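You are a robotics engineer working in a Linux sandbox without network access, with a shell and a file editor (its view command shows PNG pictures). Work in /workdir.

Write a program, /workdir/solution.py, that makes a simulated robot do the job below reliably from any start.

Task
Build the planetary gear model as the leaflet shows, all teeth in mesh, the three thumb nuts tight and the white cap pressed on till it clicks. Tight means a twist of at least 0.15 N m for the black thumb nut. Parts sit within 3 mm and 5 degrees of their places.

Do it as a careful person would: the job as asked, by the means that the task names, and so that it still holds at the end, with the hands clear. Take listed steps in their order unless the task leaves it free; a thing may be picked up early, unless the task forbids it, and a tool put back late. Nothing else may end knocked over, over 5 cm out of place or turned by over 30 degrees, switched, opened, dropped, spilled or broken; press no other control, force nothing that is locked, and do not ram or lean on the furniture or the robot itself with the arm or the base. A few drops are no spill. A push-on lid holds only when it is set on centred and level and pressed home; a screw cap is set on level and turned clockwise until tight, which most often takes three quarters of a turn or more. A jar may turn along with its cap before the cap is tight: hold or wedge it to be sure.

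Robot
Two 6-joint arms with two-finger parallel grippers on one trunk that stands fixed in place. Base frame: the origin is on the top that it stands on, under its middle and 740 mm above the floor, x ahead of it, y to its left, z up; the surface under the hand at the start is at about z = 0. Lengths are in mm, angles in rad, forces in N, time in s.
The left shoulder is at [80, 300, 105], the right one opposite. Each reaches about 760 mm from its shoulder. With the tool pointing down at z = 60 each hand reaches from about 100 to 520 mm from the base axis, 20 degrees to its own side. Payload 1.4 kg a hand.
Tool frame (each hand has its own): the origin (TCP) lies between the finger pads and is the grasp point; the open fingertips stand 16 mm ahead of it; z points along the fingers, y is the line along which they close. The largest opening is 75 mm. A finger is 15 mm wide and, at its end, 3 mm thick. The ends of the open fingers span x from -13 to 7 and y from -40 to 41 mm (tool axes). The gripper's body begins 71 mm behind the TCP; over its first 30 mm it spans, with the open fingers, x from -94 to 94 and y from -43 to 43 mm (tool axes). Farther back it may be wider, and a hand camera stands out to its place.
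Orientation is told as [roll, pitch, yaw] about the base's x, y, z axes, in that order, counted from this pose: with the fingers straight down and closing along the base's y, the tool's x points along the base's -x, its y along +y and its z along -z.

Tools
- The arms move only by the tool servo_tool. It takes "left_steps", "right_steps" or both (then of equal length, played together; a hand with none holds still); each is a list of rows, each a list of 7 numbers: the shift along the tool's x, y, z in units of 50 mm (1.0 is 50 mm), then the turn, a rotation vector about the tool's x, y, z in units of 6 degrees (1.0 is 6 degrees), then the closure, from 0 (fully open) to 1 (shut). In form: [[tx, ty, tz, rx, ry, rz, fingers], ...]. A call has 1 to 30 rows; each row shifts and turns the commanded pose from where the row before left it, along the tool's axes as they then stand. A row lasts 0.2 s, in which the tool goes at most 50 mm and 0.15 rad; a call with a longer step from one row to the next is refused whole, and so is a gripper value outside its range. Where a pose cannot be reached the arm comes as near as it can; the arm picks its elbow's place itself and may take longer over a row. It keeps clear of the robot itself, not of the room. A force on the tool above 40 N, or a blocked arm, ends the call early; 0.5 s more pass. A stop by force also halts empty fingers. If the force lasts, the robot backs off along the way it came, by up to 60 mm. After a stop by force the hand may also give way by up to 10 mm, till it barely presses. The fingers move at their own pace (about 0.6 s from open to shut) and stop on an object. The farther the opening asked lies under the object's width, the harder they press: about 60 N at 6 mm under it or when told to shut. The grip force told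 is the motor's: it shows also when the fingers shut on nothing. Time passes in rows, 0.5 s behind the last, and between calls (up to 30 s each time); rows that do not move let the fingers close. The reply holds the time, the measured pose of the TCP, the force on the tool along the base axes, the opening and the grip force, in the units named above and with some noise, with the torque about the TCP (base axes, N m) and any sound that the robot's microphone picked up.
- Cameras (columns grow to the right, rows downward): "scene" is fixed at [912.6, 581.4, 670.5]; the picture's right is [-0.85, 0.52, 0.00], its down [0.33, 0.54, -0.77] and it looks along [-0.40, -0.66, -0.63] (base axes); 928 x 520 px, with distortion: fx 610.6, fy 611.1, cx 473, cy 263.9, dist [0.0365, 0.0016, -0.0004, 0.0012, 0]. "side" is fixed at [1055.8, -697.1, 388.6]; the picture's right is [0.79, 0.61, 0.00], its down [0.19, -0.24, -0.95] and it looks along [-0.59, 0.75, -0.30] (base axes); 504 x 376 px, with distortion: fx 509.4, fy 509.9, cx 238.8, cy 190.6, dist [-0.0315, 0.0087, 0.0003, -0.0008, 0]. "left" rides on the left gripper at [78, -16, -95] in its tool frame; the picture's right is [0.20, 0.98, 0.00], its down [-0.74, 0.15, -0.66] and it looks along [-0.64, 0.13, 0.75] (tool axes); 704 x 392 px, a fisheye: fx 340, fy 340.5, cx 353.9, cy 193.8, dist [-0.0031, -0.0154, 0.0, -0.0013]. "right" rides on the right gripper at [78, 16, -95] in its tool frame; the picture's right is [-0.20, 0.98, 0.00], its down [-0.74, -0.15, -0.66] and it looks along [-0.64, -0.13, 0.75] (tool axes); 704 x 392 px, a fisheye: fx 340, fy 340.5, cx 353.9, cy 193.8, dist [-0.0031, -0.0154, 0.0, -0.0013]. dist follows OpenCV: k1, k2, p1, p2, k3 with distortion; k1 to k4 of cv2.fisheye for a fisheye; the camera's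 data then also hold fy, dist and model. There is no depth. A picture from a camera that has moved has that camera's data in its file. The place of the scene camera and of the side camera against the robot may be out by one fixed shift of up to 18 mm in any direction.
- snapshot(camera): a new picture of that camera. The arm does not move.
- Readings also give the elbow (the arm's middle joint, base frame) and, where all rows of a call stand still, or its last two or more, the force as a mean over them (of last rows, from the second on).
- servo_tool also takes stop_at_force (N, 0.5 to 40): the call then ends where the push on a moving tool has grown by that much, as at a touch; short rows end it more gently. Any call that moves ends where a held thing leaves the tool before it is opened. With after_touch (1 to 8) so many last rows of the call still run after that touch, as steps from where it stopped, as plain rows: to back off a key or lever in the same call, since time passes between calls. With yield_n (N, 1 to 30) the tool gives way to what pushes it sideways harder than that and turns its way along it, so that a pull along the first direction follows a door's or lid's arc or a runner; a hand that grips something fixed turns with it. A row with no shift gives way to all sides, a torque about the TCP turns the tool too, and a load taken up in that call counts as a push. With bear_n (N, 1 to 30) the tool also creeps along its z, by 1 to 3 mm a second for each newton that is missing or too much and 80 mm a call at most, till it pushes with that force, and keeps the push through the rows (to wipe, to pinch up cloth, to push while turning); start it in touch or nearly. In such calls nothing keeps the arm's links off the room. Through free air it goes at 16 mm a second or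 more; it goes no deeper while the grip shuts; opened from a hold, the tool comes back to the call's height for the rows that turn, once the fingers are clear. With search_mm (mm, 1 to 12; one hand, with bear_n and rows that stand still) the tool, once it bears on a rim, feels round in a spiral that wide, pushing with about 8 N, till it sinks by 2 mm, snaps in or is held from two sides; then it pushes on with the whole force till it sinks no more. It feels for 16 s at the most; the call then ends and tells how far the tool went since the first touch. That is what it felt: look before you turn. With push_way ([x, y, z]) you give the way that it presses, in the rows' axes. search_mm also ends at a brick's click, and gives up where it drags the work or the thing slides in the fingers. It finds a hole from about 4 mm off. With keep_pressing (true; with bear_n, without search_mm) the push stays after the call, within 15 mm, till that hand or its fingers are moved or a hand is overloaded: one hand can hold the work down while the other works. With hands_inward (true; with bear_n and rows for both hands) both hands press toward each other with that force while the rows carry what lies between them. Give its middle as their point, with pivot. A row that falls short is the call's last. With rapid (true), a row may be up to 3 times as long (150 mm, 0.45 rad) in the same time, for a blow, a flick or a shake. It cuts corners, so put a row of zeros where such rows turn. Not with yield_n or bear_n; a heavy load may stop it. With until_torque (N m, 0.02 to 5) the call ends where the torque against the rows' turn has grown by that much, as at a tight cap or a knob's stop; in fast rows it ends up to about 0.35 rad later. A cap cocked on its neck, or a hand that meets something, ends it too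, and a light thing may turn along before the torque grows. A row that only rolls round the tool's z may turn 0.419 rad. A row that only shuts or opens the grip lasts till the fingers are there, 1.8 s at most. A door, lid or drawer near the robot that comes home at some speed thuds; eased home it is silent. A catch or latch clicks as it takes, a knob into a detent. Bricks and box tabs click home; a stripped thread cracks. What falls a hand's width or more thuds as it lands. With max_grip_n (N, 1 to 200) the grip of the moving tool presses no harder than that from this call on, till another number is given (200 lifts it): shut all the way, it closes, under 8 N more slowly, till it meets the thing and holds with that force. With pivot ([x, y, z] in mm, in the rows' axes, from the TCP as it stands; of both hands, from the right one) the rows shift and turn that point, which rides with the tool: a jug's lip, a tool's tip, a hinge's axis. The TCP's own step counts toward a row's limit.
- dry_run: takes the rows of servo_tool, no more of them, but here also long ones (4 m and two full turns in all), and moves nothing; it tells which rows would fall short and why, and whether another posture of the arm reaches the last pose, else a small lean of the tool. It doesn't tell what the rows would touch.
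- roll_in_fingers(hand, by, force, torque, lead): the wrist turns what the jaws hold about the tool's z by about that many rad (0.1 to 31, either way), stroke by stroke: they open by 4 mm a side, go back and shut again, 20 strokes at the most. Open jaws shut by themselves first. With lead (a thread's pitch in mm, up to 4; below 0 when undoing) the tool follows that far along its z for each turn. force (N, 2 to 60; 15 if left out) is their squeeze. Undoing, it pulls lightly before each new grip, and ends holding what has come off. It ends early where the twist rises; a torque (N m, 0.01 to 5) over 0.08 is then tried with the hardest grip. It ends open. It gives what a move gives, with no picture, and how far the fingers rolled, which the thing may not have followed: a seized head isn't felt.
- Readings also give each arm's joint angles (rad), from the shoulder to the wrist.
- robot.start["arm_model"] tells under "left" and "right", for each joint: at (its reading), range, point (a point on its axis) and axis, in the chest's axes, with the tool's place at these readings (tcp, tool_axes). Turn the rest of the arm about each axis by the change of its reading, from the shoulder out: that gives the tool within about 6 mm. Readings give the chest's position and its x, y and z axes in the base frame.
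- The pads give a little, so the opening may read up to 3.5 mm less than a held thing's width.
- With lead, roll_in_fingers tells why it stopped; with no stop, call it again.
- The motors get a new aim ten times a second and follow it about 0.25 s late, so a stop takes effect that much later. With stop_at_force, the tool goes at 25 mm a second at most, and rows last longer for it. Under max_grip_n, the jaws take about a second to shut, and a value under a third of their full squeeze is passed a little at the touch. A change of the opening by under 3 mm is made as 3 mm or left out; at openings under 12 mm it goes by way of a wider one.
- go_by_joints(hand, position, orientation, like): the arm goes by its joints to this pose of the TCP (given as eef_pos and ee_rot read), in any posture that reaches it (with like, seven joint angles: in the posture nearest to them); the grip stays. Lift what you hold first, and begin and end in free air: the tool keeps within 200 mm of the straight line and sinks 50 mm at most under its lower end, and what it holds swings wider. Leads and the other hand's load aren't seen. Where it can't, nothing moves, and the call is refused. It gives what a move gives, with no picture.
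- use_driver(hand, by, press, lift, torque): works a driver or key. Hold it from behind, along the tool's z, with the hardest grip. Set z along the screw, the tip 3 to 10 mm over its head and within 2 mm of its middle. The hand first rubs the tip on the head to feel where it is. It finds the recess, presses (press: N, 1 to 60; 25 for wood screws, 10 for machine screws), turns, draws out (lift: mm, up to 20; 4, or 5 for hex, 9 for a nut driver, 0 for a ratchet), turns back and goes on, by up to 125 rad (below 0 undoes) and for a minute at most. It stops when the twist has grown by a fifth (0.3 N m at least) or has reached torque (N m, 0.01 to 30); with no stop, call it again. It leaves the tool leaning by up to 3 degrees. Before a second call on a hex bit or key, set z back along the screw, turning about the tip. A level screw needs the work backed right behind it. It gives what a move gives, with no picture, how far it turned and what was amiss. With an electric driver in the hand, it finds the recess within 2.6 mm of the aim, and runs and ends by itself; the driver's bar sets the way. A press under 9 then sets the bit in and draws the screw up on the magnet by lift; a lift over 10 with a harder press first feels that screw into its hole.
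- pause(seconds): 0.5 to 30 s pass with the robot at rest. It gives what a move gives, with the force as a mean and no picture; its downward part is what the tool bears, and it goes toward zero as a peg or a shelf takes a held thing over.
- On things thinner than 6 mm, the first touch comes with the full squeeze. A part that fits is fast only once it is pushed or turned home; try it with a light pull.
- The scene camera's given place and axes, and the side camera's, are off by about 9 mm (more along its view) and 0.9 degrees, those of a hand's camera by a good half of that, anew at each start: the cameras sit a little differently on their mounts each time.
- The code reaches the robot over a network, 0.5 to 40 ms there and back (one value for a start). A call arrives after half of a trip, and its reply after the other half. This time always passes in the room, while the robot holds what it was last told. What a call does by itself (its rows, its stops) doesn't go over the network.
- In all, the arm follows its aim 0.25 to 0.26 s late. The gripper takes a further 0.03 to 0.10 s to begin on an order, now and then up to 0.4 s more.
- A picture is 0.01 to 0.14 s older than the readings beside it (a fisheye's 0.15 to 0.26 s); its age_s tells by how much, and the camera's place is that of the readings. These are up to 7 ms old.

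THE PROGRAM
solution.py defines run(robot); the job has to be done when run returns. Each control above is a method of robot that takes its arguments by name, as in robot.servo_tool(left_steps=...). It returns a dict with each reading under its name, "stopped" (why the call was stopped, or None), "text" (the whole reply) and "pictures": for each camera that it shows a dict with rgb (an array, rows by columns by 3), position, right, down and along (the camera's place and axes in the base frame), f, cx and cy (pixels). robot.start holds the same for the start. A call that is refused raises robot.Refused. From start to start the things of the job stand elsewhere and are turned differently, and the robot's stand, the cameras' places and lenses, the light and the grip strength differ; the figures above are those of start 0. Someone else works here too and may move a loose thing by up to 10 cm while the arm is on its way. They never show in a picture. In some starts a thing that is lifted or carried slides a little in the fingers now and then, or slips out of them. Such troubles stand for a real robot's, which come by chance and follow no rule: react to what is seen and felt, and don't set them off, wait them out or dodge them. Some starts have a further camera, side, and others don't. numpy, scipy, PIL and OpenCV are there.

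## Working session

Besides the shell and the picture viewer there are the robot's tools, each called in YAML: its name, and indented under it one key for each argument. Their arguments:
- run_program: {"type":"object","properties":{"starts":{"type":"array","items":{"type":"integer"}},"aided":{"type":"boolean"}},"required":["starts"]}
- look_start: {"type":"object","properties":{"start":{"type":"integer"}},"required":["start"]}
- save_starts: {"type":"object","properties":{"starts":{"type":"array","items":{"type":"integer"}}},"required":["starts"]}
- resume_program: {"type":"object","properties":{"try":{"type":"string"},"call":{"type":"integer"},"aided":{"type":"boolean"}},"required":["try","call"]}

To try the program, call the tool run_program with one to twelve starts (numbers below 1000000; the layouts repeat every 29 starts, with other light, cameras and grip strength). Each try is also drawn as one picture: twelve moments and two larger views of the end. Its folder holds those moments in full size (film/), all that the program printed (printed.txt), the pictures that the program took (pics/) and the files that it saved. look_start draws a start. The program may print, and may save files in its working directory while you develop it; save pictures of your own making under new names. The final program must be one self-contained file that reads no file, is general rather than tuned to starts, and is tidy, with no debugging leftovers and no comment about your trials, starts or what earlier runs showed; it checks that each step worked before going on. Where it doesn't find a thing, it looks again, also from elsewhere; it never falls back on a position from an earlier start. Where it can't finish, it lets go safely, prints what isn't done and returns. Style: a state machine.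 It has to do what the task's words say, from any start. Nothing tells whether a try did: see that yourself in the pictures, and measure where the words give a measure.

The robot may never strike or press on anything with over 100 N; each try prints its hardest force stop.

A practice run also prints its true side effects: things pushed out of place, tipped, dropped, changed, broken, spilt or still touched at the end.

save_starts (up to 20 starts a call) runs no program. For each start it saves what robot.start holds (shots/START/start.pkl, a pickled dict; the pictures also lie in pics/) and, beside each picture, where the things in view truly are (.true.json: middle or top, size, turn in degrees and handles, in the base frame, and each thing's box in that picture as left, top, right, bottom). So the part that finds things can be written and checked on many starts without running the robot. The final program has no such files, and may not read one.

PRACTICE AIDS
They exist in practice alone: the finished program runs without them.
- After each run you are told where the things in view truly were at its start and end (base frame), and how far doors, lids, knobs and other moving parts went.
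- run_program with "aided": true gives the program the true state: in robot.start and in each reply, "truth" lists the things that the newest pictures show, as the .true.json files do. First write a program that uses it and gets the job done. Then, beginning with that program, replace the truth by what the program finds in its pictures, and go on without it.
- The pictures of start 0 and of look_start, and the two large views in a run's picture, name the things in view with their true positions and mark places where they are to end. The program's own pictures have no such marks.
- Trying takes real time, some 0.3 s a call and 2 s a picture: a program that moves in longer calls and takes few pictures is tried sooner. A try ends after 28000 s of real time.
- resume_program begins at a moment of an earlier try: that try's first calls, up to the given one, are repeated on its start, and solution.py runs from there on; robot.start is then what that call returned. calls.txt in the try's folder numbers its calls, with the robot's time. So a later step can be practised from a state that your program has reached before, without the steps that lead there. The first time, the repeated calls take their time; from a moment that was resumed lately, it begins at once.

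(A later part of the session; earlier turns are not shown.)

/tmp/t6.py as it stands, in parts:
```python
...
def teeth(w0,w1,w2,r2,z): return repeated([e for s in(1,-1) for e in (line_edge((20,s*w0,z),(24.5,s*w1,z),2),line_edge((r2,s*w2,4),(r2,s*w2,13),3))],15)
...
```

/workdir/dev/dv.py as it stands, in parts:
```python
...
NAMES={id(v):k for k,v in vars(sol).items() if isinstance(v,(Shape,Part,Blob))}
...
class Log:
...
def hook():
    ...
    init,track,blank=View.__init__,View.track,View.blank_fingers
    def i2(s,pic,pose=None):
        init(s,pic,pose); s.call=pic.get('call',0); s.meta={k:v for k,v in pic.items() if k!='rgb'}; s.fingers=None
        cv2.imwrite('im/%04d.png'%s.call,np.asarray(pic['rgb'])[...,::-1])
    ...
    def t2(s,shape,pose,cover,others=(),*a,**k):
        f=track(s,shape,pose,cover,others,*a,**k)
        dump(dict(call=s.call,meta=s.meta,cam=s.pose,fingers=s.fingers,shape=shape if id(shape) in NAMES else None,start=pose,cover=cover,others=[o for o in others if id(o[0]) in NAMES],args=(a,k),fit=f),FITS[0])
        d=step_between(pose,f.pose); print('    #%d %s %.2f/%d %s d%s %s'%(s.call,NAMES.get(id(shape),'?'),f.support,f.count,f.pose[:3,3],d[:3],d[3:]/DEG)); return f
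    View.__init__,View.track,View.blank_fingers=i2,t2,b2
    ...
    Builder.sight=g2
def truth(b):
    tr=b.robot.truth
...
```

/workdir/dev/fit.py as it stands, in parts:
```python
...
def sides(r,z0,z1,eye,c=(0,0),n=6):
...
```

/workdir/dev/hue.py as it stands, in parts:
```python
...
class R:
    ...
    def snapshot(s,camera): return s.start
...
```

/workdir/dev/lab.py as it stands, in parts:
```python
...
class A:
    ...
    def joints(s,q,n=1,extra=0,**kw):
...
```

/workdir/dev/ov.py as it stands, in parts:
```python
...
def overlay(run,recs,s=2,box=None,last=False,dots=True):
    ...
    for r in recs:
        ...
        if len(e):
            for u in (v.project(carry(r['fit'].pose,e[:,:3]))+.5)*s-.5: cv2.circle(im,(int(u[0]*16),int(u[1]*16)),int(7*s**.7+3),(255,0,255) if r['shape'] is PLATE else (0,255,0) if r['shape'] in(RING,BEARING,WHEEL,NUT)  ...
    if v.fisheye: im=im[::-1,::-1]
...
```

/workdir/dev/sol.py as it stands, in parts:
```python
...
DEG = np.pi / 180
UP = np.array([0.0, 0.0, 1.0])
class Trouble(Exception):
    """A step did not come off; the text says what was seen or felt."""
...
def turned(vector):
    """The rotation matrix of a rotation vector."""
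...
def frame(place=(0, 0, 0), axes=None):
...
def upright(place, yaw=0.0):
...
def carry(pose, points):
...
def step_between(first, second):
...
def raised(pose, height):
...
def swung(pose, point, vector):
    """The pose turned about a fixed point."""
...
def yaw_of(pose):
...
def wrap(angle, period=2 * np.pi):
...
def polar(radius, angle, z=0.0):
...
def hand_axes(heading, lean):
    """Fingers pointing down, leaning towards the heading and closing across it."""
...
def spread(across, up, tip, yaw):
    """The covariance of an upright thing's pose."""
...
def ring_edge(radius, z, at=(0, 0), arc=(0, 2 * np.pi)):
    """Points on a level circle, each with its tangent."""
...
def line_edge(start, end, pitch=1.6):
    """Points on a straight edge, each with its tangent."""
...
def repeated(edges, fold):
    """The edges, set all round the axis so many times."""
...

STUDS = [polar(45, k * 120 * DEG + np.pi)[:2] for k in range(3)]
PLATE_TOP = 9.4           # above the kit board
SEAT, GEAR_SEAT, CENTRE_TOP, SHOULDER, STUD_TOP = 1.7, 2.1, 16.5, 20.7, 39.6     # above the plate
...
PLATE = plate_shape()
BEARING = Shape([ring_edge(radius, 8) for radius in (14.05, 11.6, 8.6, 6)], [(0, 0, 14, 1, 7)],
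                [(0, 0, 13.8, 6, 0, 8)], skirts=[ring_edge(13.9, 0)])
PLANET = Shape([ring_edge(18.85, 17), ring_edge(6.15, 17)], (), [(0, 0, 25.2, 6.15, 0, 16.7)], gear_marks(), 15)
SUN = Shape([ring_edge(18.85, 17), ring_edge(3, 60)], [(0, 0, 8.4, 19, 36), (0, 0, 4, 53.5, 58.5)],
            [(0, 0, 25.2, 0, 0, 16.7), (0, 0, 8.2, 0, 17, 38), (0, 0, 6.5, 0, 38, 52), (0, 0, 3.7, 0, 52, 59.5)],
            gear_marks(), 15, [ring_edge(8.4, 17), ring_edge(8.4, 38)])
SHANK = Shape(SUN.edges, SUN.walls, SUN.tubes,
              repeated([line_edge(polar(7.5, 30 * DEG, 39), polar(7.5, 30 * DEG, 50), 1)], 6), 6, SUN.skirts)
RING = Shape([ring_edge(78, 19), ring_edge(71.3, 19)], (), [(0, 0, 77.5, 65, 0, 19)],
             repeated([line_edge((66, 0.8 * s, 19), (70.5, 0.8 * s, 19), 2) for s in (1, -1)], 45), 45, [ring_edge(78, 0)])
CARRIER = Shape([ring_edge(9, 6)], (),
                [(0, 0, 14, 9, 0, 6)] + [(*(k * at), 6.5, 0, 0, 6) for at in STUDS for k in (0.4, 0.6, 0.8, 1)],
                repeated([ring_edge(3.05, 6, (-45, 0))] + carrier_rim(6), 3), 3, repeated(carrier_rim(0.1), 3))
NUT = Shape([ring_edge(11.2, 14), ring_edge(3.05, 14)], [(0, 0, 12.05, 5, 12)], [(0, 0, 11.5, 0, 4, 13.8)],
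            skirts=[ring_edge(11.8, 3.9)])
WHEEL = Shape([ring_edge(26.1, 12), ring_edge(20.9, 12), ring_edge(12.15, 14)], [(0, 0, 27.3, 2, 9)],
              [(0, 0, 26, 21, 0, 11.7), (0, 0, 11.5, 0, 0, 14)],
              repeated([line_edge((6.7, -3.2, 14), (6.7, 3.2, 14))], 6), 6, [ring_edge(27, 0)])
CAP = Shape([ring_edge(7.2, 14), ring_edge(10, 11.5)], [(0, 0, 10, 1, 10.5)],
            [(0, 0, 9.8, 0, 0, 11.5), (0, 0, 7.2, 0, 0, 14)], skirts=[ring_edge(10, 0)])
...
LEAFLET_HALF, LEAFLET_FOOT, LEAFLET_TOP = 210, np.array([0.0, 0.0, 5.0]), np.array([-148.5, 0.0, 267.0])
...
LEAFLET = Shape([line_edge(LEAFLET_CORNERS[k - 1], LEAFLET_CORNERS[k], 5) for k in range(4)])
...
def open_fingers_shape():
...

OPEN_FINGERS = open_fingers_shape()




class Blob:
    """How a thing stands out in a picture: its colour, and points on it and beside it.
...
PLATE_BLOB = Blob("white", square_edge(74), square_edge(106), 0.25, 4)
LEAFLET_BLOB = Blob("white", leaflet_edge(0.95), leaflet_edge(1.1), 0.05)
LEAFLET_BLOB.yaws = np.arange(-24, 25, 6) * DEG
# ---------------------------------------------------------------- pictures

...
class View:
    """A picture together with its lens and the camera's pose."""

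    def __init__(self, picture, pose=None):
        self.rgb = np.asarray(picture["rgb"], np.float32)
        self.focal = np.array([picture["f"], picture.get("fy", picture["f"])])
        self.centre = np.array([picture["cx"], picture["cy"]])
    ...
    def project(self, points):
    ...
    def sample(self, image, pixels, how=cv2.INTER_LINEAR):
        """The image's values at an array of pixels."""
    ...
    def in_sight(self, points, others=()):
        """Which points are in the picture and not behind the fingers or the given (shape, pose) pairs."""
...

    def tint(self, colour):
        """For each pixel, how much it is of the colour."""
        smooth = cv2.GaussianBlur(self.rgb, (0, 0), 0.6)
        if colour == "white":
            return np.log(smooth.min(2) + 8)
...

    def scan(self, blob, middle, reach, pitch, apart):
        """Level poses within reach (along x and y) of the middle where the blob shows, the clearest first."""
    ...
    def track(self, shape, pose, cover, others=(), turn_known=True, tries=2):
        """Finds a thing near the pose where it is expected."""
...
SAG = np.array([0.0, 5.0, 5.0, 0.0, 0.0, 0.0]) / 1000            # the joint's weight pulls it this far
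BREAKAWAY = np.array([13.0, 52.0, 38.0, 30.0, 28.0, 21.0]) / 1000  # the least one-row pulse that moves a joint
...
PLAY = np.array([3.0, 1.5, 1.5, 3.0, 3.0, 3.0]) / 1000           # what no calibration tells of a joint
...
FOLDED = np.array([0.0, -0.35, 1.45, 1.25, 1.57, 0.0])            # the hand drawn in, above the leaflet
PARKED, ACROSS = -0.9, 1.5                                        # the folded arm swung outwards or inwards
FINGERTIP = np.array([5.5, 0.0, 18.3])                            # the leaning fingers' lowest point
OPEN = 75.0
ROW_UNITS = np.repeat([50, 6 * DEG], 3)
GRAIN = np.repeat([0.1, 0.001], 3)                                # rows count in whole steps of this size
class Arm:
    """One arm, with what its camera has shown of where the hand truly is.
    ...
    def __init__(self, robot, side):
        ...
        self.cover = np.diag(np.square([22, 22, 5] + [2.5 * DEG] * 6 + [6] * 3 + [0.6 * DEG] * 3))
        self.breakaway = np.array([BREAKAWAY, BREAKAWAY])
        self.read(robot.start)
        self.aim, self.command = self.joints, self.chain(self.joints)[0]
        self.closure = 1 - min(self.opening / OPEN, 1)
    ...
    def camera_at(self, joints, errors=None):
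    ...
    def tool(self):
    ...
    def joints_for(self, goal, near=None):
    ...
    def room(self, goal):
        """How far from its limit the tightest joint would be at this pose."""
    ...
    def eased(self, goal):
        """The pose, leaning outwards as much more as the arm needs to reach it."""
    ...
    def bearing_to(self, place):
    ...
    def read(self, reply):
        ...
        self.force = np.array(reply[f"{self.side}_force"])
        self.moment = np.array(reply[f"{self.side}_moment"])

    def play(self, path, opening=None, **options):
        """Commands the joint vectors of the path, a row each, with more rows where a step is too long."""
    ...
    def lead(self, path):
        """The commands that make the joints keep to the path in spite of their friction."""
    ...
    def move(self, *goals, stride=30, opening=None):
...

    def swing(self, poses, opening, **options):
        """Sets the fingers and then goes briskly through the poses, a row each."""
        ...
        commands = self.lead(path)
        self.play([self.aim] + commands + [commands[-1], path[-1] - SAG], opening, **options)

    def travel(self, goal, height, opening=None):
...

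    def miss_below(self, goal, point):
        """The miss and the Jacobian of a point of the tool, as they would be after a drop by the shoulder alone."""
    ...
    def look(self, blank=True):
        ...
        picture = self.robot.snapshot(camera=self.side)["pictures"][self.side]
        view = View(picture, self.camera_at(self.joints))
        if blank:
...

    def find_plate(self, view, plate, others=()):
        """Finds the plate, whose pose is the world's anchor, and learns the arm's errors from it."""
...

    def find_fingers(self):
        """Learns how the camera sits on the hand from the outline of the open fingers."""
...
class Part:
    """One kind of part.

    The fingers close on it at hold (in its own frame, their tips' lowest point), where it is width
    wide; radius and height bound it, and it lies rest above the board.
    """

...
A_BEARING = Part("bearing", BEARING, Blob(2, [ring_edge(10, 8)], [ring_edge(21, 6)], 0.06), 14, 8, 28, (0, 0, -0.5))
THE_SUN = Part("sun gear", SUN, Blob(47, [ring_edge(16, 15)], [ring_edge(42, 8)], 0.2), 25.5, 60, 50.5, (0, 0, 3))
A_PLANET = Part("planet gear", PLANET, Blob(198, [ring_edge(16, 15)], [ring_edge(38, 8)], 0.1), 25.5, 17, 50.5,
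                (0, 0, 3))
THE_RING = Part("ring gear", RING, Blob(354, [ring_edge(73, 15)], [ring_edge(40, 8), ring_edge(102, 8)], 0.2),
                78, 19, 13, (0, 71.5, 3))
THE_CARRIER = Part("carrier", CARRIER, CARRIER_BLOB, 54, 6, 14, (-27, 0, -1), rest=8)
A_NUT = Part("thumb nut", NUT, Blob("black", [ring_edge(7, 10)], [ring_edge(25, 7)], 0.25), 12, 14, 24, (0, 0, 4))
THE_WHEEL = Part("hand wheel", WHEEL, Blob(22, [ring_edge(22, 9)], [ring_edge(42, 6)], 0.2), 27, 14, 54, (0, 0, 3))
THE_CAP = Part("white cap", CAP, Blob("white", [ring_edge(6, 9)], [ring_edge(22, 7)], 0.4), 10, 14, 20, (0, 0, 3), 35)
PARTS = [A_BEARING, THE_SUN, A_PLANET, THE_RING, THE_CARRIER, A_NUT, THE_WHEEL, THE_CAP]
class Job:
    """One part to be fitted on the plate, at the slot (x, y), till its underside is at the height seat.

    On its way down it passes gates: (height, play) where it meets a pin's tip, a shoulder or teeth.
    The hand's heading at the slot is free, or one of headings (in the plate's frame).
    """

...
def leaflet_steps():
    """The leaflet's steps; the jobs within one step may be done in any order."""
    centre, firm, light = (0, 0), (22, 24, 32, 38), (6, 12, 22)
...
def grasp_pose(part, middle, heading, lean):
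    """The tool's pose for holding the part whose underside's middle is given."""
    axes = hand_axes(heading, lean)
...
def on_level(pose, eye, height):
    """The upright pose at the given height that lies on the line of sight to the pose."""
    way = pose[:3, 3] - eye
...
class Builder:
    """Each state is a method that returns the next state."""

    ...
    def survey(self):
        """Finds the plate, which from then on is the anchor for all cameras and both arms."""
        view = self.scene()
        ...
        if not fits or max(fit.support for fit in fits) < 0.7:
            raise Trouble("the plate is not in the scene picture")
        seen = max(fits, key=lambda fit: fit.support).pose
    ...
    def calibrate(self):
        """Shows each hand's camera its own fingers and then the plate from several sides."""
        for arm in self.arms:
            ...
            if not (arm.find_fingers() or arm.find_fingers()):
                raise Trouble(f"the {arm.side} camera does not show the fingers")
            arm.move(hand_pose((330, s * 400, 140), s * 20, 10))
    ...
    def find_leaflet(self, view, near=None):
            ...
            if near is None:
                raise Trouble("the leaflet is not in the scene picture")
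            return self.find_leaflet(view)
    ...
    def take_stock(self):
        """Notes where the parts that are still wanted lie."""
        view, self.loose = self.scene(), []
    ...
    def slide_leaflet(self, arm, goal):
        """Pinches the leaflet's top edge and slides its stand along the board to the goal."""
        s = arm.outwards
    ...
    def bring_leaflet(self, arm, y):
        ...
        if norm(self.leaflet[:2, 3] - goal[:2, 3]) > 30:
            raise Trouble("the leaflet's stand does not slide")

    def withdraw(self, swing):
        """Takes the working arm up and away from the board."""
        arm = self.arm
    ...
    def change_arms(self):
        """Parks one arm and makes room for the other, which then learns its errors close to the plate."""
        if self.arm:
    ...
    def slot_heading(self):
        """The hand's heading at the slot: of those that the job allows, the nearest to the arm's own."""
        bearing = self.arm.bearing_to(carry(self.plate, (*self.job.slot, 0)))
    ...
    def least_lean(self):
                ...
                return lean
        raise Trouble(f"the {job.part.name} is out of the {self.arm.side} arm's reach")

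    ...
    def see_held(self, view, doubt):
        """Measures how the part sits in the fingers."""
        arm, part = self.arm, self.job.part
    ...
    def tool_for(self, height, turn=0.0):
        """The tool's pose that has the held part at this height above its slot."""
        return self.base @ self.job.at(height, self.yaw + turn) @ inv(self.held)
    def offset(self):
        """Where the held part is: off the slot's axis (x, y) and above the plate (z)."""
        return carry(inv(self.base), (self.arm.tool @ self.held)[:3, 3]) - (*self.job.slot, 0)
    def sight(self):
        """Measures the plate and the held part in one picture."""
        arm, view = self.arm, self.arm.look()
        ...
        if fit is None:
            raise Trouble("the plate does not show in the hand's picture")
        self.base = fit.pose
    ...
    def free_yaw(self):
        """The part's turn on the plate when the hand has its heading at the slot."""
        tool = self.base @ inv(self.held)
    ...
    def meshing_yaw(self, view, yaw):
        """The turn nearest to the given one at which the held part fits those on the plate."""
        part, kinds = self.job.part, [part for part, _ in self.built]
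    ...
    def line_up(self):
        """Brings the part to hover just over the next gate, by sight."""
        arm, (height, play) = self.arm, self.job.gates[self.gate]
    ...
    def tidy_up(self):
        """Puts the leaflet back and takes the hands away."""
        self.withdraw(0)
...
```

```bash
cd /workdir; cp -r src /tmp/src020; cp dev/sol.py dev/sol_020.py; python - <<'E'
import re
def sub(path,old,new,n=1):
    s=open(path).read(); assert s.count(old)>=1,(path,old); open(path,'w').write(s.replace(old,new,n))
B='src/b_shapes.py'
sub(B,'''STUDS = [polar(45''','''class Stack:
    """Several things, given as (shape, pose) pairs, seen as one. Gears may turn, so their teeth are left out."""

    marks = ()

    def __init__(self, members):
        self.members = members

    def outline(self, eye, marks=True):
        edges = []
        for shape, pose in self.members:
            own = shape.outline(carry(inv(pose), eye), marks and shape is CARRIER)
            own = own[::3] if shape is RING else own
            edges.append(np.c_[carry(pose, own[:, :3]), own[:, 3:] @ pose[:3, :3].T])
        return np.vstack(edges)

    def hides(self, points, eye):
        backs = [(shape, inv(pose)) for shape, pose in self.members]
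        return np.any([shape.hides(carry(back, points), carry(back, eye)) for shape, back in backs], 0)


STUDS = [polar(45''')
sub(B,'''OPEN_FINGERS = open_fingers_shape()



''','''OPEN_FINGERS = open_fingers_shape()

''')
V='src/c_vision.py'
sub(V,'''    """A picture together with its lens and the camera's pose."""

    def __init__(self, picture, pose=None):
        self.rgb = np.asarray(picture["rgb"], np.float32)
''','''    """A picture together with its lens, the camera's pose and the gains that take out its colour cast."""

    def __init__(self, picture, pose=None, balance=1.0):
        self.rgb, self.balance = np.asarray(picture["rgb"], np.float32), balance
''')
sub(V,'''    def tint(self, colour):
        """For each pixel, how much it is of the colour."""
        smooth = cv2.GaussianBlur(self.rgb, (0, 0), 0.6)
''','''    def balance_on(self, plate):
        """The gains that make the white plate white."""
        points = carry(plate, PLATE_BLOB.inside)
        white = np.median(self.sample(self.rgb, self.project(points[self.in_sight(points)])), 0)
        return white.mean() / white

    def tint(self, colour):
        """For each pixel, how much it is of the colour."""
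        smooth = cv2.GaussianBlur(self.rgb * self.balance, (0, 0), 0.6)
''')
A='src/d_arm.py'
sub(A,'''        self.breakaway = np.array([BREAKAWAY, BREAKAWAY])
''','''        self.breakaway = np.array([BREAKAWAY, BREAKAWAY])
        self.balance, self.heard = 1.0, ""
''')
sub(A,'''        self.moment = np.array(reply[f"{self.side}_moment"])
''','''        self.moment = np.array(reply[f"{self.side}_moment"])
        self.heard += str(reply.get("heard", ""))
''')
sub(A,'''    def miss_below(self''','''    def twist(self, middle, angle, torque):
        """Turns what the fingers hold slowly clockwise about an upright axis; tells whether it met the torque."""
        path = []
        for share in np.arange(1, 17) / 16:
            path.append(self.joints_for(swung(self.tool, middle, -share * angle * UP), path[-1] if path else self.joints))
        try:
            self.play(self.lead(path), until_torque=torque)
        except Trouble as stop:
            if "torque" not in str(stop):
                raise
            return True
        return self.moment[2] > torque + TURNING_DRAG

    def miss_below(self''')
sub(A,'''OPEN = 75.0
''','''TURNING_DRAG = 0.12                                               # N m that the joints' friction shows in a turn
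OPEN = 75.0
''')
sub(A,"view = View(picture, self.camera_at(self.joints))","view = View(picture, self.camera_at(self.joints), self.balance)")
s=open(A).read(); i=s.index("    def find_plate("); j=s.index("    def find_fingers(")
s=s[:i]+'''    def find_plate(self, view, stack, plate, others=()):
        """Finds the plate, whose pose is the world's anchor, with what is on it, and learns the arm's errors."""
        effect = self.effect(plate, lambda errors: self.camera_at(self.joints, errors))
        play = effect[:, 3:9] * PLAY
        for slack in (1, 25):
            prior = effect @ self.cover @ effect.T + slack * (play @ play.T + spread(0.5, 0.5, 0.1 * DEG, 0.1 * DEG))
            fit = view.track(stack, plate, prior, others, tries=4 if prior[0, 0] > 25 else 1)
            if fit.support > 0.55 and fit.count > 50:
                self.learn(effect, plate, fit, prior)
                camera = self.camera_at(self.joints)
                seen, view.pose = camera @ inv(view.pose) @ fit.pose, camera
                return seen
        return None

'''+s[j:]
open(A,'w').write(s)
E
cat > src/e_parts.py <<'E'
# ---------------------------------------------------------------- the kit

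BOARD = 9.0               # the kit board's thickness; it lies on the top that the robot stands on


class Part:
    """One kind of part.

    The fingers close on it at hold (in its own frame, their tips' lowest point), where it is width
    wide; radius bounds it, and it lies rest above the board.
    """

    def __init__(self, name, shape, blob, radius, width, hold, squeeze=50, rest=0.0):
        self.name, self.shape, self.blob, self.radius = name, shape, blob, radius
        self.width, self.hold, self.squeeze, self.rest = width, np.array(hold, float), squeeze, rest


CARRIER_BLOB = Blob(135, [ring_edge(12, 6)] + repeated([line_edge((-16, 0, 6), (-40, 0, 6), 4)], 3),
                    repeated([ring_edge(36, 3, arc=(-25 * DEG, 25 * DEG))], 3), 0.12, 3)
RING_BLOB = Blob(354, [ring_edge(73, 15)], [ring_edge(40, 8), ring_edge(102, 8)], 0.2)
A_BEARING = Part("bearing", BEARING, Blob(4, [ring_edge(10, 8)], [ring_edge(21, 6)], 0.06), 14, 28, (0, 0, -0.5))
THE_SUN = Part("sun gear", SUN, Blob(46, [ring_edge(16, 15)], [ring_edge(42, 8)], 0.2), 25.5, 50.5, (0, 0, 3))
A_PLANET = Part("planet gear", PLANET, Blob(199, [ring_edge(16, 15)], [ring_edge(38, 8)], 0.1), 25.5, 50.5, (0, 0, 3))
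THE_RING = Part("ring gear", RING, RING_BLOB, 78, 13, (0, 71.5, 3))
THE_CARRIER = Part("carrier", CARRIER, CARRIER_BLOB, 54, 14, (-27, 0, -0.2), rest=8)
A_NUT = Part("thumb nut", NUT, Blob("black", [ring_edge(7, 10)], [ring_edge(25, 7)], 0.25), 12, 24, (0, 0, 4))
THE_WHEEL = Part("hand wheel", WHEEL, Blob(24, [ring_edge(22, 9)], [ring_edge(42, 6)], 0.2), 27, 54, (0, 0, 4.5))
THE_CAP = Part("white cap", CAP, Blob("white", [ring_edge(6, 9)], [ring_edge(22, 7)], 0.4), 10, 20, (0, 0, 3), 35)
PARTS = [A_BEARING, THE_SUN, A_PLANET, THE_RING, THE_CARRIER, A_NUT, THE_WHEEL, THE_CAP]

THREAD, PITCH = 6.0, 0.9  # a nut set on its stud has this far to go, and goes this far for each turn of the hand
TIGHT = 0.3               # N m; twice what is asked


class Gate:
    """A height on a part's way down where it meets a pin's tip, a shoulder or teeth.

    It has to be within play of its line there, and is through once it is bite deeper.
    """

    def __init__(self, height, play, bite=2.0):
        self.height, self.play, self.bite = height, play, bite


class Job:
    """One part to be fitted on the plate, at the slot (x, y), till its underside is at the height seat.

    After its gates it is pushed with the forces pushes in turn. Its turn has to be right within twist.
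    The hand's heading at the slot is free, or one of headings (in the plate's frame).
    """

    def __init__(self, part, slot, gates, seat, pushes, twist=5 * DEG, headings=None):
        self.part, self.slot, self.gates, self.seat = part, np.array(slot), gates, seat
        self.pushes, self.twist, self.headings = pushes, twist, headings
        self.failures = self.searches = self.looks = 0

    def at(self, height, yaw=0.0):
        return upright((*self.slot, height), yaw)


def leaflet_steps():
    """The leaflet's steps; the jobs within one step may be done in any order."""
    centre, firm, light = (0, 0), (22, 26, 32, 38), (6, 12)
    gear_top, neck_top, hex_top, shaft_top = GEAR_SEAT + np.array([17, 38, 52, 60])
    stud, bearing = Gate(STUD_TOP, 1.5), Gate(SEAT + 8, 0.5, 0.7)
    return [
        [Job(A_BEARING, centre, [Gate(CENTRE_TOP, 0.4, 0.7)], SEAT, firm)]
        + [Job(A_BEARING, at, [stud, Gate(SHOULDER, 0.4, 0.7)], SEAT, firm) for at in STUDS],
        [Job(THE_SUN, centre, [Gate(CENTRE_TOP, 1.0), bearing], GEAR_SEAT, light + firm)],
        [Job(A_PLANET, at, [stud, Gate(gear_top, 0.7), bearing], GEAR_SEAT, light + firm, 1.5 * DEG,
             np.arctan2(at[1], at[0]) + np.r_[-30:31:6, 150:211:6] * DEG) for at in (STUDS[1], STUDS[2], STUDS[0])],
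        [Job(THE_RING, centre, [Gate(gear_top, 0.5, 4)], 0, light + (18,), 0.5 * DEG, np.arange(30, 360, 120) * DEG)],
        [Job(THE_CARRIER, centre, [Gate(shaft_top, 1.0), Gate(STUD_TOP, 0.4, 3)], SHOULDER, light, 0.5 * DEG,
             np.arange(0, 360, 120) * DEG)],
        [Job(A_NUT, at, [Gate(STUD_TOP, 0.5, 2.5)], SHOULDER + 6, light) for at in (STUDS[0], STUDS[2], STUDS[1])],
        [Job(THE_WHEEL, centre, [Gate(shaft_top, 1.0), Gate(hex_top, 0.5)], neck_top, light + firm, 1.5 * DEG)],
        [Job(THE_CAP, centre, [Gate(shaft_top, 0.4)], hex_top + 0.7, (12,) + firm)],
    ]


E
cat > src/f_builder.py <<'E'
# ---------------------------------------------------------------- the work, as a state machine

TRAVEL = 122.0            # at this height of the TCP, what the fingers hold clears everything on the board
ASIDE = 130.0             # how far the leaflet is slid out of the working arm's way
STROKE = 155.0            # the longest slide with one pinch
SLOPE = (LEAFLET_TOP - LEAFLET_FOOT) / norm(LEAFLET_TOP - LEAFLET_FOOT)
PATIENCE = 6              # so many mishaps with one part, or apart from the parts, end the work
ROUND_NUT = 34.0          # the fingers' opening between two strokes on a nut

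# A part that stays on top of a gate is tried again like this: ahead and sideways (mm), and turned (in twists).
FEELS = [(0, 0, 0), (0, 0, 0), (0, 0, 1.5), (0, 0, -1.5), (-0.8, 0, 0), (0.8, 0, 0), (0, 0.8, 0), (0, -0.8, 0)]


def hand_pose(place, heading, lean):
    return frame(place, hand_axes(heading * DEG, lean * DEG))


def heading_of(tool):
    return np.arctan2(-tool[0, 1], tool[1, 1])


def grasp_pose(part, middle, heading, lean):
    """The tool's pose for holding the part whose underside's middle is given."""
    axes = hand_axes(heading, lean)
    return frame(carry(upright(middle, heading), part.hold - (3, 0, 0)) - axes @ FINGERTIP, axes)


def on_level(pose, eye, height):
    """The upright pose at the given height that lies on the line of sight to the pose."""
    way = pose[:3, 3] - eye
    return upright(eye + way * (height - eye[2]) / way[2], yaw_of(pose))


def apart(first, second):
    """The level distance between two poses."""
    return norm(first[:2, 3] - second[:2, 3])


def ready_pose(arm):
    return hand_pose((400, arm.outwards * 300, 150), 0, 15)


class Builder:
    """Each state is a method that returns the next state."""

    def __init__(self, robot):
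        self.robot = robot
        self.arms = [Arm(robot, "right"), Arm(robot, "left")]
        self.practised = []       # the arms that have learnt their errors close to the plate
        self.steps = leaflet_steps()
        self.built = []           # (part, pose on the plate)
        self.loose = []           # (part, pose) of what waits on the board
        self.places = []          # poses to look at for a part that is missing
        self.plate = self.scene_camera = self.leaflet = self.leaflet_home = None
        self.balance = 1.0
        self.arm = self.job = None
        self.spot = self.turn = self.lean = None    # where the part lies; the hand's turn and lean on it
        self.held = None          # the part's pose in the tool's frame
        self.base = None          # the plate's pose by the hand's newest picture
        self.yaw = None           # the turn that the part is to have on the plate
        self.engaged = False      # whether the part may be stuck on its slot, and so must not be lifted
        self.misses = self.mishaps = 0

    def advance(self, state):
        """Runs one state; after a mishap, tells where to go on."""
        try:
            return state()
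        except (Trouble, self.robot.Refused) as trouble:
            print(f"{state.__name__}: {trouble}")
        if state in (self.survey, self.calibrate, self.take_stock, self.change_arms, self.look_round, self.tidy_up):
            self.mishaps += 1
            if self.mishaps < PATIENCE:
                return state
        else:
            self.job.failures += 1
            if self.job.failures <= PATIENCE + 1:
                return self.recover
        return self.report

    # -- the fixed camera

    def scene(self):
        return View(self.robot.snapshot(camera="scene")["pictures"]["scene"], self.scene_camera, self.balance)

    def stack(self, without=None):
        """The plate with what is on it."""
        return Stack([(PLATE, np.eye(4))] + [(part.shape, pose) for part, pose in self.built if pose is not without])

    def survey(self):
        """Finds the plate, which from then on is the anchor for all cameras and both arms."""
        view = self.scene()
        spots = view.scan(PLATE_BLOB, np.array([450, 0, BOARD + PLATE_TOP]), (200, 320), 8, 100)
        fits = [view.track(PLATE, spot @ upright((0, 0, 0), turn), spread(6, 8, DEG, 5 * DEG))
                for spot in spots[:2] for turn in np.arange(4) * np.pi / 2]
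        if not fits or max(fit.support for fit in fits) < 0.7:
            raise Trouble("the plate is not in the scene picture")
        seen = max(fits, key=lambda fit: fit.support).pose
        self.plate = on_level(seen, view.pose[:3, 3], BOARD + PLATE_TOP)
        self.scene_camera = self.plate @ inv(seen) @ view.pose
        self.balance = view.balance_on(seen)
        return self.calibrate

    def calibrate(self):
        """Shows each hand's camera its own fingers and then the plate from several sides."""
        for arm in self.arms:
            s, sightings = arm.outwards, 0
            if arm.joints[1] < 0:
                self.unfold(arm)
            arm.move(hand_pose((330, s * 400, 130), s * 20, 0), hand_pose((250, s * 450, 80), s * 38, -5))
            if not (arm.find_fingers() or arm.find_fingers()):
                raise Trouble(f"the {arm.side} camera does not show the fingers")
            arm.move(hand_pose((330, s * 400, 140), s * 20, 10))
            for x, y, z, heading, lean in ((420, 220, 110, 60, 28), (470, 190, 105, 85, 33), (380, 180, 120, 45, 23)):
                arm.move(hand_pose((x, s * y, z), -s * heading, lean))
                view = arm.look()
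                seen = arm.find_plate(view, self.stack(), self.plate)
                if seen is not None:
                    arm.balance, sightings = view.balance_on(seen), sightings + 1
            arm.move(ready_pose(arm))
            if sightings < 2:
                raise Trouble(f"the {arm.side} camera does not show the plate")
            arm.fold(PARKED)
        self.leaflet = self.leaflet_home = self.find_leaflet(self.scene())
        return self.take_stock

    def find_leaflet(self, view, near=None):
        guesses = [near] if near is not None else view.scan(LEAFLET_BLOB, np.array([280, 0, 0]), (96, 240), 8, 60)[:3]
        fits = [view.track(LEAFLET, guess, spread(10, 4, 0.7 * DEG, 3 * DEG), tries=3) for guess in guesses]
        if not fits or max(fit.support for fit in fits) < 0.6:
            if near is None:
                raise Trouble("the leaflet is not in the scene picture")
            return self.find_leaflet(view)
        return on_level(max(fits, key=lambda fit: fit.support).pose, view.pose[:3, 3], 0)

    def gap_to_plate(self, place):
        return np.abs(carry(inv(self.plate), place)[:2]).max() - 88

    def take_stock(self):
        """Notes where the parts that are still wanted lie."""
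        view, self.loose = self.scene(), []
        for part in sorted(PARTS, key=lambda part: -part.radius):
            wanted = sum(job.part is part for step in self.steps for job in step)
            middle = np.r_[self.plate[:2, 3] + (25, 0), BOARD + part.rest]
            spots = view.scan(part.blob, middle, (175, 480), 3 if part.radius < 20 else 5, 2 * part.radius)
            spots = [spot for spot in spots if self.gap_to_plate(spot[:3, 3]) > part.radius - 8
                     and all(apart(spot, place) > part.radius + other.radius - 8 for other, place in self.loose)]
            self.loose += [(part, spot) for spot in spots[:wanted]]
        return self.choose_job

    def look_round(self):
        """For a part that is missing: first the fixed camera looks again, then the hands, all over the board."""
        self.job.searches += 1
        if self.job.searches > 2:
            print(f"no {self.job.part.name} is to be found")
            return self.tidy_up
        if self.job.searches == 2:
            self.places = [upright((*self.plate[:2, 3] + (x, y), BOARD)) for y in (-330, -170, 170, 330) for x in (-50, 90)]
            return self.choose_job
        if self.arm:
            self.withdraw(0)
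        self.take_stock()
        if self.arm:
            self.unfold(self.arm)
        return self.choose_job

    # -- the leaflet's stand, which is in the way of either arm

    def slide_leaflet(self, arm, goal):
        """Pinches the leaflet's top edge and slides its stand along the board to the goal."""
        s = arm.outwards
        arm.fold(ACROSS)
        self.leaflet = self.find_leaflet(self.scene(), self.leaflet)
        way = np.clip(goal[1, 3] - self.leaflet[1, 3], -STROKE, STROKE)
        goal = frame((0, self.leaflet[1, 3] + way - goal[1, 3], 0)) @ goal
        along = s * 35 - way / 2 - self.leaflet[1, 3]
        pinch = frame(LEAFLET_TOP - 10 * SLOPE + (0, np.clip(along, -150, 150), 0),
                      turned([0, np.arctan2(SLOPE[0], SLOPE[2]), 0]) @ hand_axes(-s * 90 * DEG, 35 * DEG))
        arm.move(self.leaflet @ frame(65 * SLOPE) @ pinch)
        try:
            arm.move(self.leaflet @ pinch, stride=15)
            arm.settle(self.leaflet @ pinch, 3, (-3, 3), 2 * DEG, 2 * DEG, tries=4)
            arm.grip(0, 40)
            if arm.opening > 1.2:
                self.leaflet = self.find_leaflet(self.scene(), self.leaflet)
                pinch = inv(self.leaflet) @ arm.tool
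                ahead = frame((0, self.leaflet[1, 3] - goal[1, 3], 0)) @ goal
                arm.move(raised(ahead @ pinch, 4), raised(goal @ pinch, 4), goal @ pinch, stride=10)
                self.leaflet = goal
        finally:
            arm.grip(OPEN)
            arm.move(frame(65 * SLOPE) @ arm.tool, stride=15)
            arm.play([np.r_[ACROSS, FOLDED[1:]]])
            arm.fold(0)
        self.leaflet = self.find_leaflet(self.scene(), self.leaflet)

    def bring_leaflet(self, arm, y):
        goal = upright((self.leaflet_home[0, 3] + 12, y, 0), yaw_of(self.leaflet_home))
        self.leaflet = self.find_leaflet(self.scene(), self.leaflet)
        for _ in range(4):
            if apart(self.leaflet, goal) > 22:
                self.slide_leaflet(arm, goal)
        if apart(self.leaflet, goal) > 30:
            raise Trouble("the leaflet's stand does not slide")

    def withdraw(self, swing):
        """Takes the working arm up and away from the board."""
        if self.arm.joints[1] > 0:
            self.arm.travel(ready_pose(self.arm), TRAVEL, OPEN)
        self.arm.fold(swing)

    @staticmethod
    def unfold(arm):
        arm.fold(0)
        arm.play([arm.joints_for(ready_pose(arm))])

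    def change_arms(self):
        """Parks one arm and makes room for the other, which then learns its errors close to the plate."""
        arm = self.arm_for(self.spot)
        if self.arm:
            self.withdraw(PARKED)
        self.arm, s = arm, arm.outwards
        self.bring_leaflet(arm, -s * ASIDE)
        self.unfold(arm)
        if arm not in self.practised:
            for x, y, z, heading, lean in ((0, 0, 120, 35, 30), (30, 45, 115, -10, 30), (-10, 0, 115, 70, 33)):
                arm.move(arm.eased(hand_pose((*self.plate[:2, 3] + (x, s * y), z), -s * heading, lean)))
                arm.find_plate(arm.look(), self.stack(), self.plate)
            self.practised.append(arm)
        return self.find_part

    # -- choosing, finding and taking a part

    def arm_for(self, spot):
        aside = spot[1, 3] - self.plate[1, 3]
        return self.arm if self.arm and abs(aside) < 100 else self.arms[int(aside > 0)]

    def choose_job(self):
        self.steps = [step for step in self.steps if step]
        if not self.steps:
            return self.tidy_up
        if self.job not in self.steps[0]:
            self.job, self.places = self.steps[0][0], []
        spots = [spot for part, spot in self.loose if part is self.job.part] or self.places
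        if not spots:
            return self.look_round
        self.spot = min(spots, key=lambda spot: (self.arm_for(spot) is not (self.arm or self.arms[0]),
                                                 apart(spot, self.plate)))
        self.loose = [(part, spot) for part, spot in self.loose if spot is not self.spot]
        self.places = [place for place in self.places if place is not self.spot]
        arm = self.arm_for(self.spot)
        if self.job.part is A_BEARING and not self.job.looks:
            self.job = min(self.steps[0], key=lambda job: norm(carry(self.plate, (*job.slot, 0)) - arm.pivots[0]))
        return self.find_part if arm is self.arm else self.change_arms

    def at_slot(self, pose, within):
        return apart(pose, self.plate @ self.job.at(0)) < within

    def slot_heading(self):
        """The hand's heading at the slot: of those that the job allows, the nearest to the arm's own."""
        bearing = self.arm.bearing_to(carry(self.plate, (*self.job.slot, 0)))
        if self.job.headings is None:
            return bearing
        turns = wrap(self.job.headings + yaw_of(self.plate) - bearing)
        return bearing + turns[np.abs(turns).argmin()]

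    def pick_headings(self):
        """The hand's headings at the part, first those where the open fingers have the most room."""
        part, bearing = self.job.part, self.arm.bearing_to(self.spot[:3, 3])
        if part is THE_CARRIER:
            return [bearing + wrap(yaw_of(self.spot) - bearing, 120 * DEG)]
        if self.at_slot(self.spot, 10):
            return [self.slot_heading()]
        others = self.loose + [(other, self.plate @ pose) for other, pose in self.built]

        def crowding(heading):
            fingers = carry(upright(self.spot[:3, 3], heading), part.hold + np.outer((1, -1), (0, part.width / 2 + 13, 0)))
            gaps = [norm(finger[:2] - pose[:2, 3]) - other.radius for finger in fingers for other, pose in others]
            if self.spot[2, 3] < BOARD + PLATE_TOP / 2:
                gaps += [self.gap_to_plate(finger) for finger in fingers]
            return max(0, 14 - min(gaps, default=14)) + 4 * abs(heading - bearing)

        return sorted(bearing + np.arange(-75, 76, 15) * DEG, key=crowding)

    def plan_grasp(self):
        """Chooses the hand's turn on the part, and the least lean that leaves the arm room there and at the slot."""
        job, heading = self.job, self.slot_heading()
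        swing = {THE_WHEEL: 30, A_PLANET: 9}.get(job.part, 4) * DEG
        top = carry(self.plate, (*job.slot, job.gates[0].height + 4))
        for pick in self.pick_headings():
            poses = [(self.spot[:3, 3] + 10 * UP, pick), (top, heading - swing), (top, heading + swing)]
            for lean in np.arange(20, 45) * DEG:
                if all(self.arm.room(grasp_pose(job.part, place, way, lean)) > 0.14 for place, way in poses):
                    self.turn, self.lean = pick - yaw_of(self.spot), lean
                    return
        raise Trouble(f"the {job.part.name} is out of the {self.arm.side} arm's reach")

    def grasp_at(self, height):
        return grasp_pose(self.job.part, self.spot[:3, 3] + height * UP, yaw_of(self.spot) + self.turn, self.lean)

    def guesses(self, view):
        """Poses where the part may be, the likeliest first: on its slot, or lying about on some level."""
        job, part = self.job, self.job.part
        if self.at_slot(self.spot, 60):
            for height in np.arange(job.seat, job.gates[0].height + 4, 5):
                yield self.plate @ job.at(height)
        for level in dict.fromkeys((BOARD + part.rest, BOARD, 0, BOARD + PLATE_TOP)):
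            spots = view.scan(part.blob, np.r_[self.spot[:2, 3], level], (129, 129), 3, 2 * part.radius)
            yield from sorted(spots, key=lambda spot: apart(spot, self.spot))[:4]

    def make_out(self, view):
        """The pose of a part of the wanted kind, not yet built in, that the picture shows."""
        part, eye = self.job.part, view.pose[:3, 3]
        done = [self.plate @ pose for other, pose in self.built if other is part]
        for guess in self.guesses(view):
            fit = view.track(part.shape, guess, spread(4, 3, 0.4 * DEG, 5 * DEG), [(self.stack(), self.plate)],
                             part is THE_CARRIER)
            if (fit.support > 0.7 and fit.count > 24
                    and all(apart(on_level(fit.pose, eye, pose[2, 3]), pose) > part.radius for pose in done)):
                return upright(fit.pose[:3, 3], yaw_of(fit.pose))
        return None

    def find_part(self):
        """Looks for the part from above the place where it is thought to be."""
        arm, job = self.arm, self.job
        job.looks += 1
        if job.looks > 4 * PATIENCE:
            print(f"the {job.part.name} cannot be got hold of")
            return self.tidy_up
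        self.plan_grasp()
        by_plate = self.gap_to_plate(self.spot[:3, 3]) < 10
        arm.travel(self.grasp_at(100 - self.spot[2, 3] if by_plate else 50), TRAVEL, OPEN)
        view = arm.look()
        if by_plate:
            arm.find_plate(view, self.stack(), self.plate)
        found = self.make_out(view)
        if found is None:
            return self.choose_job
        moved, self.spot = apart(found, self.spot), found
        self.loose = [(part, spot) for part, spot in self.loose if part is not job.part or apart(spot, found) > 20]
        if self.arm_for(found) is not arm:
            return self.change_arms
        return self.take_part if moved < 20 else self.find_part

    def take_part(self):
        arm, job, part = self.arm, self.job, self.job.part
        self.plan_grasp()
        on_plate = self.gap_to_plate(self.spot[:3, 3]) < 0
        arm.move(self.grasp_at(14), stride=10, opening=min(OPEN, part.width + (14 if on_plate else 22)))
        fit = arm.look().track(part.shape, self.spot, spread(2, 2, 0.4 * DEG, 2 * DEG), [(self.stack(), self.plate)])
        if fit.support < 0.55:
            return self.find_part
        self.spot = upright(fit.pose[:3, 3], yaw_of(fit.pose))
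        arm.move(self.grasp_at(6), stride=4)
        if part.hold[2] > 0 or self.spot[2, 3] > BOARD + 4:
            arm.settle(self.grasp_at(0), 1.2, (-1, 1), yaw=2 * DEG, point=FINGERTIP)
        else:
            arm.settle(self.grasp_at(0), 1.2, (1, 7), yaw=2 * DEG, point=FINGERTIP)
            arm.lower(1 - arm.miss(self.grasp_at(0), arm.joints)[0][2], 1)
        self.held = inv(arm.tool) @ self.spot
        self.engaged = self.at_slot(self.spot, 4) and self.spot[2, 3] < self.plate[2, 3] + job.gates[-1].height - 1
        arm.grip(0, part.squeeze)
        if self.engaged:
            self.yaw = yaw_of(inv(self.plate) @ self.spot)
            self.sight()
            return self.push_home
        arm.heard = ""
        arm.move(raised(arm.tool, 12), stride=6)
        self.see_held(arm.look(), self.plate, 2.5)
        return self.carry_part

    def see_held(self, view, plate, doubt):
        """Measures how the part sits in the fingers."""
        arm, part = self.arm, self.job.part
        if abs(arm.opening + 1 - part.width) < 4:
            for size, least in ((doubt, 0.6), (3 * doubt, 0.5), (6, 0.5)):
                fit = view.track(part.shape, arm.tool @ self.held, spread(size, size, size * DEG, 2 * size * DEG),
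                                 [(self.stack(), plate)])
                if fit.support > least:
                    self.held = inv(arm.tool) @ fit.pose
                    return
        raise Trouble(f"the {part.name} does not show in the fingers")

    # -- fitting it

    def tool_for(self, height, turn=0.0):
        """The tool's pose that has the held part at this height above its slot."""
        return self.base @ self.job.at(height, self.yaw + turn) @ inv(self.held)

    def offset(self):
        """Where the held part is: off the slot's axis (x, y) and above the plate (z)."""
        return carry(inv(self.base), (self.arm.tool @ self.held)[:3, 3]) - (*self.job.slot, 0)

    def gates_ahead(self):
        return [gate for gate in self.job.gates if self.offset()[2] > gate.height - gate.bite]

    def look_at_plate(self, pose):
        """A picture in which the plate has been found; the job's part is at about the given pose."""
        view = self.arm.look()
        seen = self.arm.find_plate(view, self.stack(), self.plate, [(self.job.part.shape, pose)])
        if seen is None:
            raise Trouble("the plate does not show in the hand's picture")
        self.base = seen
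        return view

    def sight(self):
        """Measures the plate and the held part in one picture."""
        view = self.look_at_plate(self.arm.tool @ self.held)
        self.see_held(view, self.base, 1)
        return view

    def free_yaw(self):
        """The part's turn on the plate when the hand has its heading at the slot."""
        return wrap(self.slot_heading() - heading_of(self.base @ inv(self.held)))

    def carry_part(self):
        self.base = self.plate
        self.yaw = self.free_yaw()
        self.arm.travel(self.tool_for(max(self.job.gates[0].height, STUD_TOP) + 14), TRAVEL)
        view = self.sight()
        self.yaw, self.misses = self.meshing_yaw(view, self.free_yaw()), 0
        return self.line_up

    def phase(self, view, kind, shape):
        """The turn, within one pitch of the shape's marks, of the gears of a kind that are on the plate."""
        total = 0
        for pose in (pose for part, pose in self.built if part is kind):
            others = [(self.stack(pose), self.base), (self.job.part.shape, self.arm.tool @ self.held)]
            fit = view.track(shape, self.base @ pose, spread(0.4, 0.4, 0.3 * DEG, DEG), others, False, 0)
            total += fit.support * fit.count * np.exp(1j * shape.fold * yaw_of(inv(self.base) @ fit.pose))
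        return np.angle(total) / shape.fold

    def meshing_yaw(self, view, yaw):
        """The turn nearest to the given one at which the held part fits those on the plate."""
        part = self.job.part
        if part is A_PLANET:
            return yaw + wrap(-self.phase(view, THE_SUN, SUN) - yaw, 24 * DEG)
        if part is THE_RING:
            return yaw + wrap(self.phase(view, A_PLANET, PLANET) / 3 + 4 * DEG - yaw, 8 * DEG)
        if part is THE_CARRIER:
            return yaw + wrap(-yaw, 120 * DEG)
        if part is THE_WHEEL:
            return yaw + wrap(self.phase(view, THE_SUN, SHANK) - yaw, 60 * DEG)
        return yaw

    def line_up(self):
        """Brings the part to hover just over the next gate, by sight."""
        arm, job = self.arm, self.job
        if self.gates_ahead() and self.offset()[2] > self.gates_ahead()[0].height + 15:
            arm.move(self.tool_for(self.gates_ahead()[0].height + 9), stride=5)
            self.sight()
        if not self.gates_ahead():
            return self.push_home
        gate, feel = self.gates_ahead()[0], FEELS[self.misses]
        aside = frame(turned(heading_of(arm.tool) * UP) @ (*feel[:2], 0))
        for _ in range(4):
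            goal = aside @ self.tool_for(gate.height, feel[2] * job.twist)
            arm.settle(goal, gate.play, (1, 4 + 2 * gate.play), yaw=job.twist, point=self.held[:3, 3])
            if gate.play > 0.9:
                break
            self.sight()
            miss = arm.miss_below(aside @ self.tool_for(gate.height), self.held[:3, 3])[0]
            if gate not in self.gates_ahead():
                return self.line_up
            if norm(miss[:2]) < gate.play + 0.2:
                break
        return self.pass_gate

    def pass_gate(self):
        """Lowers the part with a light push; where it stays on top, it is tried again a little differently."""
        arm, job = self.arm, self.job
        gate = (self.gates_ahead() or job.gates[-1:])[0]
        arm.lower(self.offset()[2] - gate.height + gate.bite + 2, 3)
        arm.relax()
        view = self.sight()
        if gate in self.gates_ahead() and not job.part.hold[:2].any():
            arm.press(raised(arm.tool, -2), (arm.tool @ self.held)[:3, 3], 8)
            view = self.sight()
        self.misses = self.misses + 1 if gate in self.gates_ahead() else 0
        if self.misses == len(FEELS):
            raise Trouble(f"the {job.part.name} does not go on")
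        if self.misses and job.part in (A_PLANET, THE_RING):
            self.yaw = self.meshing_yaw(view, self.yaw)
        return self.line_up

    def push_home(self):
        """Pushes harder and harder till the part is down; the cap has to be heard to click."""
        arm, job = self.arm, self.job
        self.engaged = True
        seat = job.seat + (THREAD if job.part is A_NUT else 0)
        for force in job.pushes:
            arm.press(self.tool_for(min(seat, self.offset()[2])), carry(self.base, (*job.slot, seat)), force)
            self.sight()
            if job.part is THE_CAP:
                if self.offset()[2] < seat + 1.8 and ("snap" in arm.heard or "click" in arm.heard):
                    return self.let_go
            elif self.offset()[2] < seat + 1:
                return self.run_nut_down if job.part is A_NUT else self.let_go
        if job.part in (THE_RING, THE_CARRIER):
            return self.let_go      # held at one side and loose on its seat, it may drop the rest of the way
        raise Trouble(f"the {job.part.name} does not go home")

    # -- a nut's strokes

    def nut_pose(self, height, turn):
        """The tool's pose round the nut, turned from the arm's own heading."""
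        middle = carry(self.base, (*self.job.slot, height))
        return grasp_pose(A_NUT, middle, self.arm.bearing_to(middle) + turn, 35 * DEG)

    def run_nut_down(self):
        """Spins the nut down in brisk strokes, with a grip so light that it slips rather than strains the stud."""
        arm, job = self.arm, self.job
        height = min(self.offset()[2], job.seat + THREAD)
        half = max((half for half in np.arange(10, 39, 2) * DEG
                    if min(arm.room(self.nut_pose(height, turn)) for turn in (half, -half)) > 0.1), default=10 * DEG)
        shares = np.linspace(0, 1, int(2 * half / 0.24) + 2)[1:]
        arm.grip(ROUND_NUT)
        arm.move(self.nut_pose(height, 0), stride=10)
        trim, turn = np.zeros(3), 0.0
        while height > job.seat + 0.2:
            start, middle = self.nut_pose(height, half), carry(self.base, (*job.slot, height))
            arm.swing([frame(share * trim) @ self.nut_pose(height, turn + share * (half - turn)) for share in shares],
                      ROUND_NUT)
            miss = arm.miss(start, arm.joints)[0][:3]
            trim += 0.6 * miss
            if norm(miss) > 3:
                arm.settle(start, 2, (-2, 2), 2 * DEG, 4 * DEG, FINGERTIP)
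                miss = arm.miss(start, arm.joints)[0][:3]
            across = start[:3, 1]
            start = frame(across * (across @ miss) - miss) @ start
            arm.swing([swung(start, middle, -2 * half * share * UP) for share in shares], A_NUT.width - 2)
            height, turn = height - PITCH * half / np.pi, -half
        return self.tighten_nut

    def tighten_nut(self):
        """Slow strokes with the full grip, till two in a row meet the torque."""
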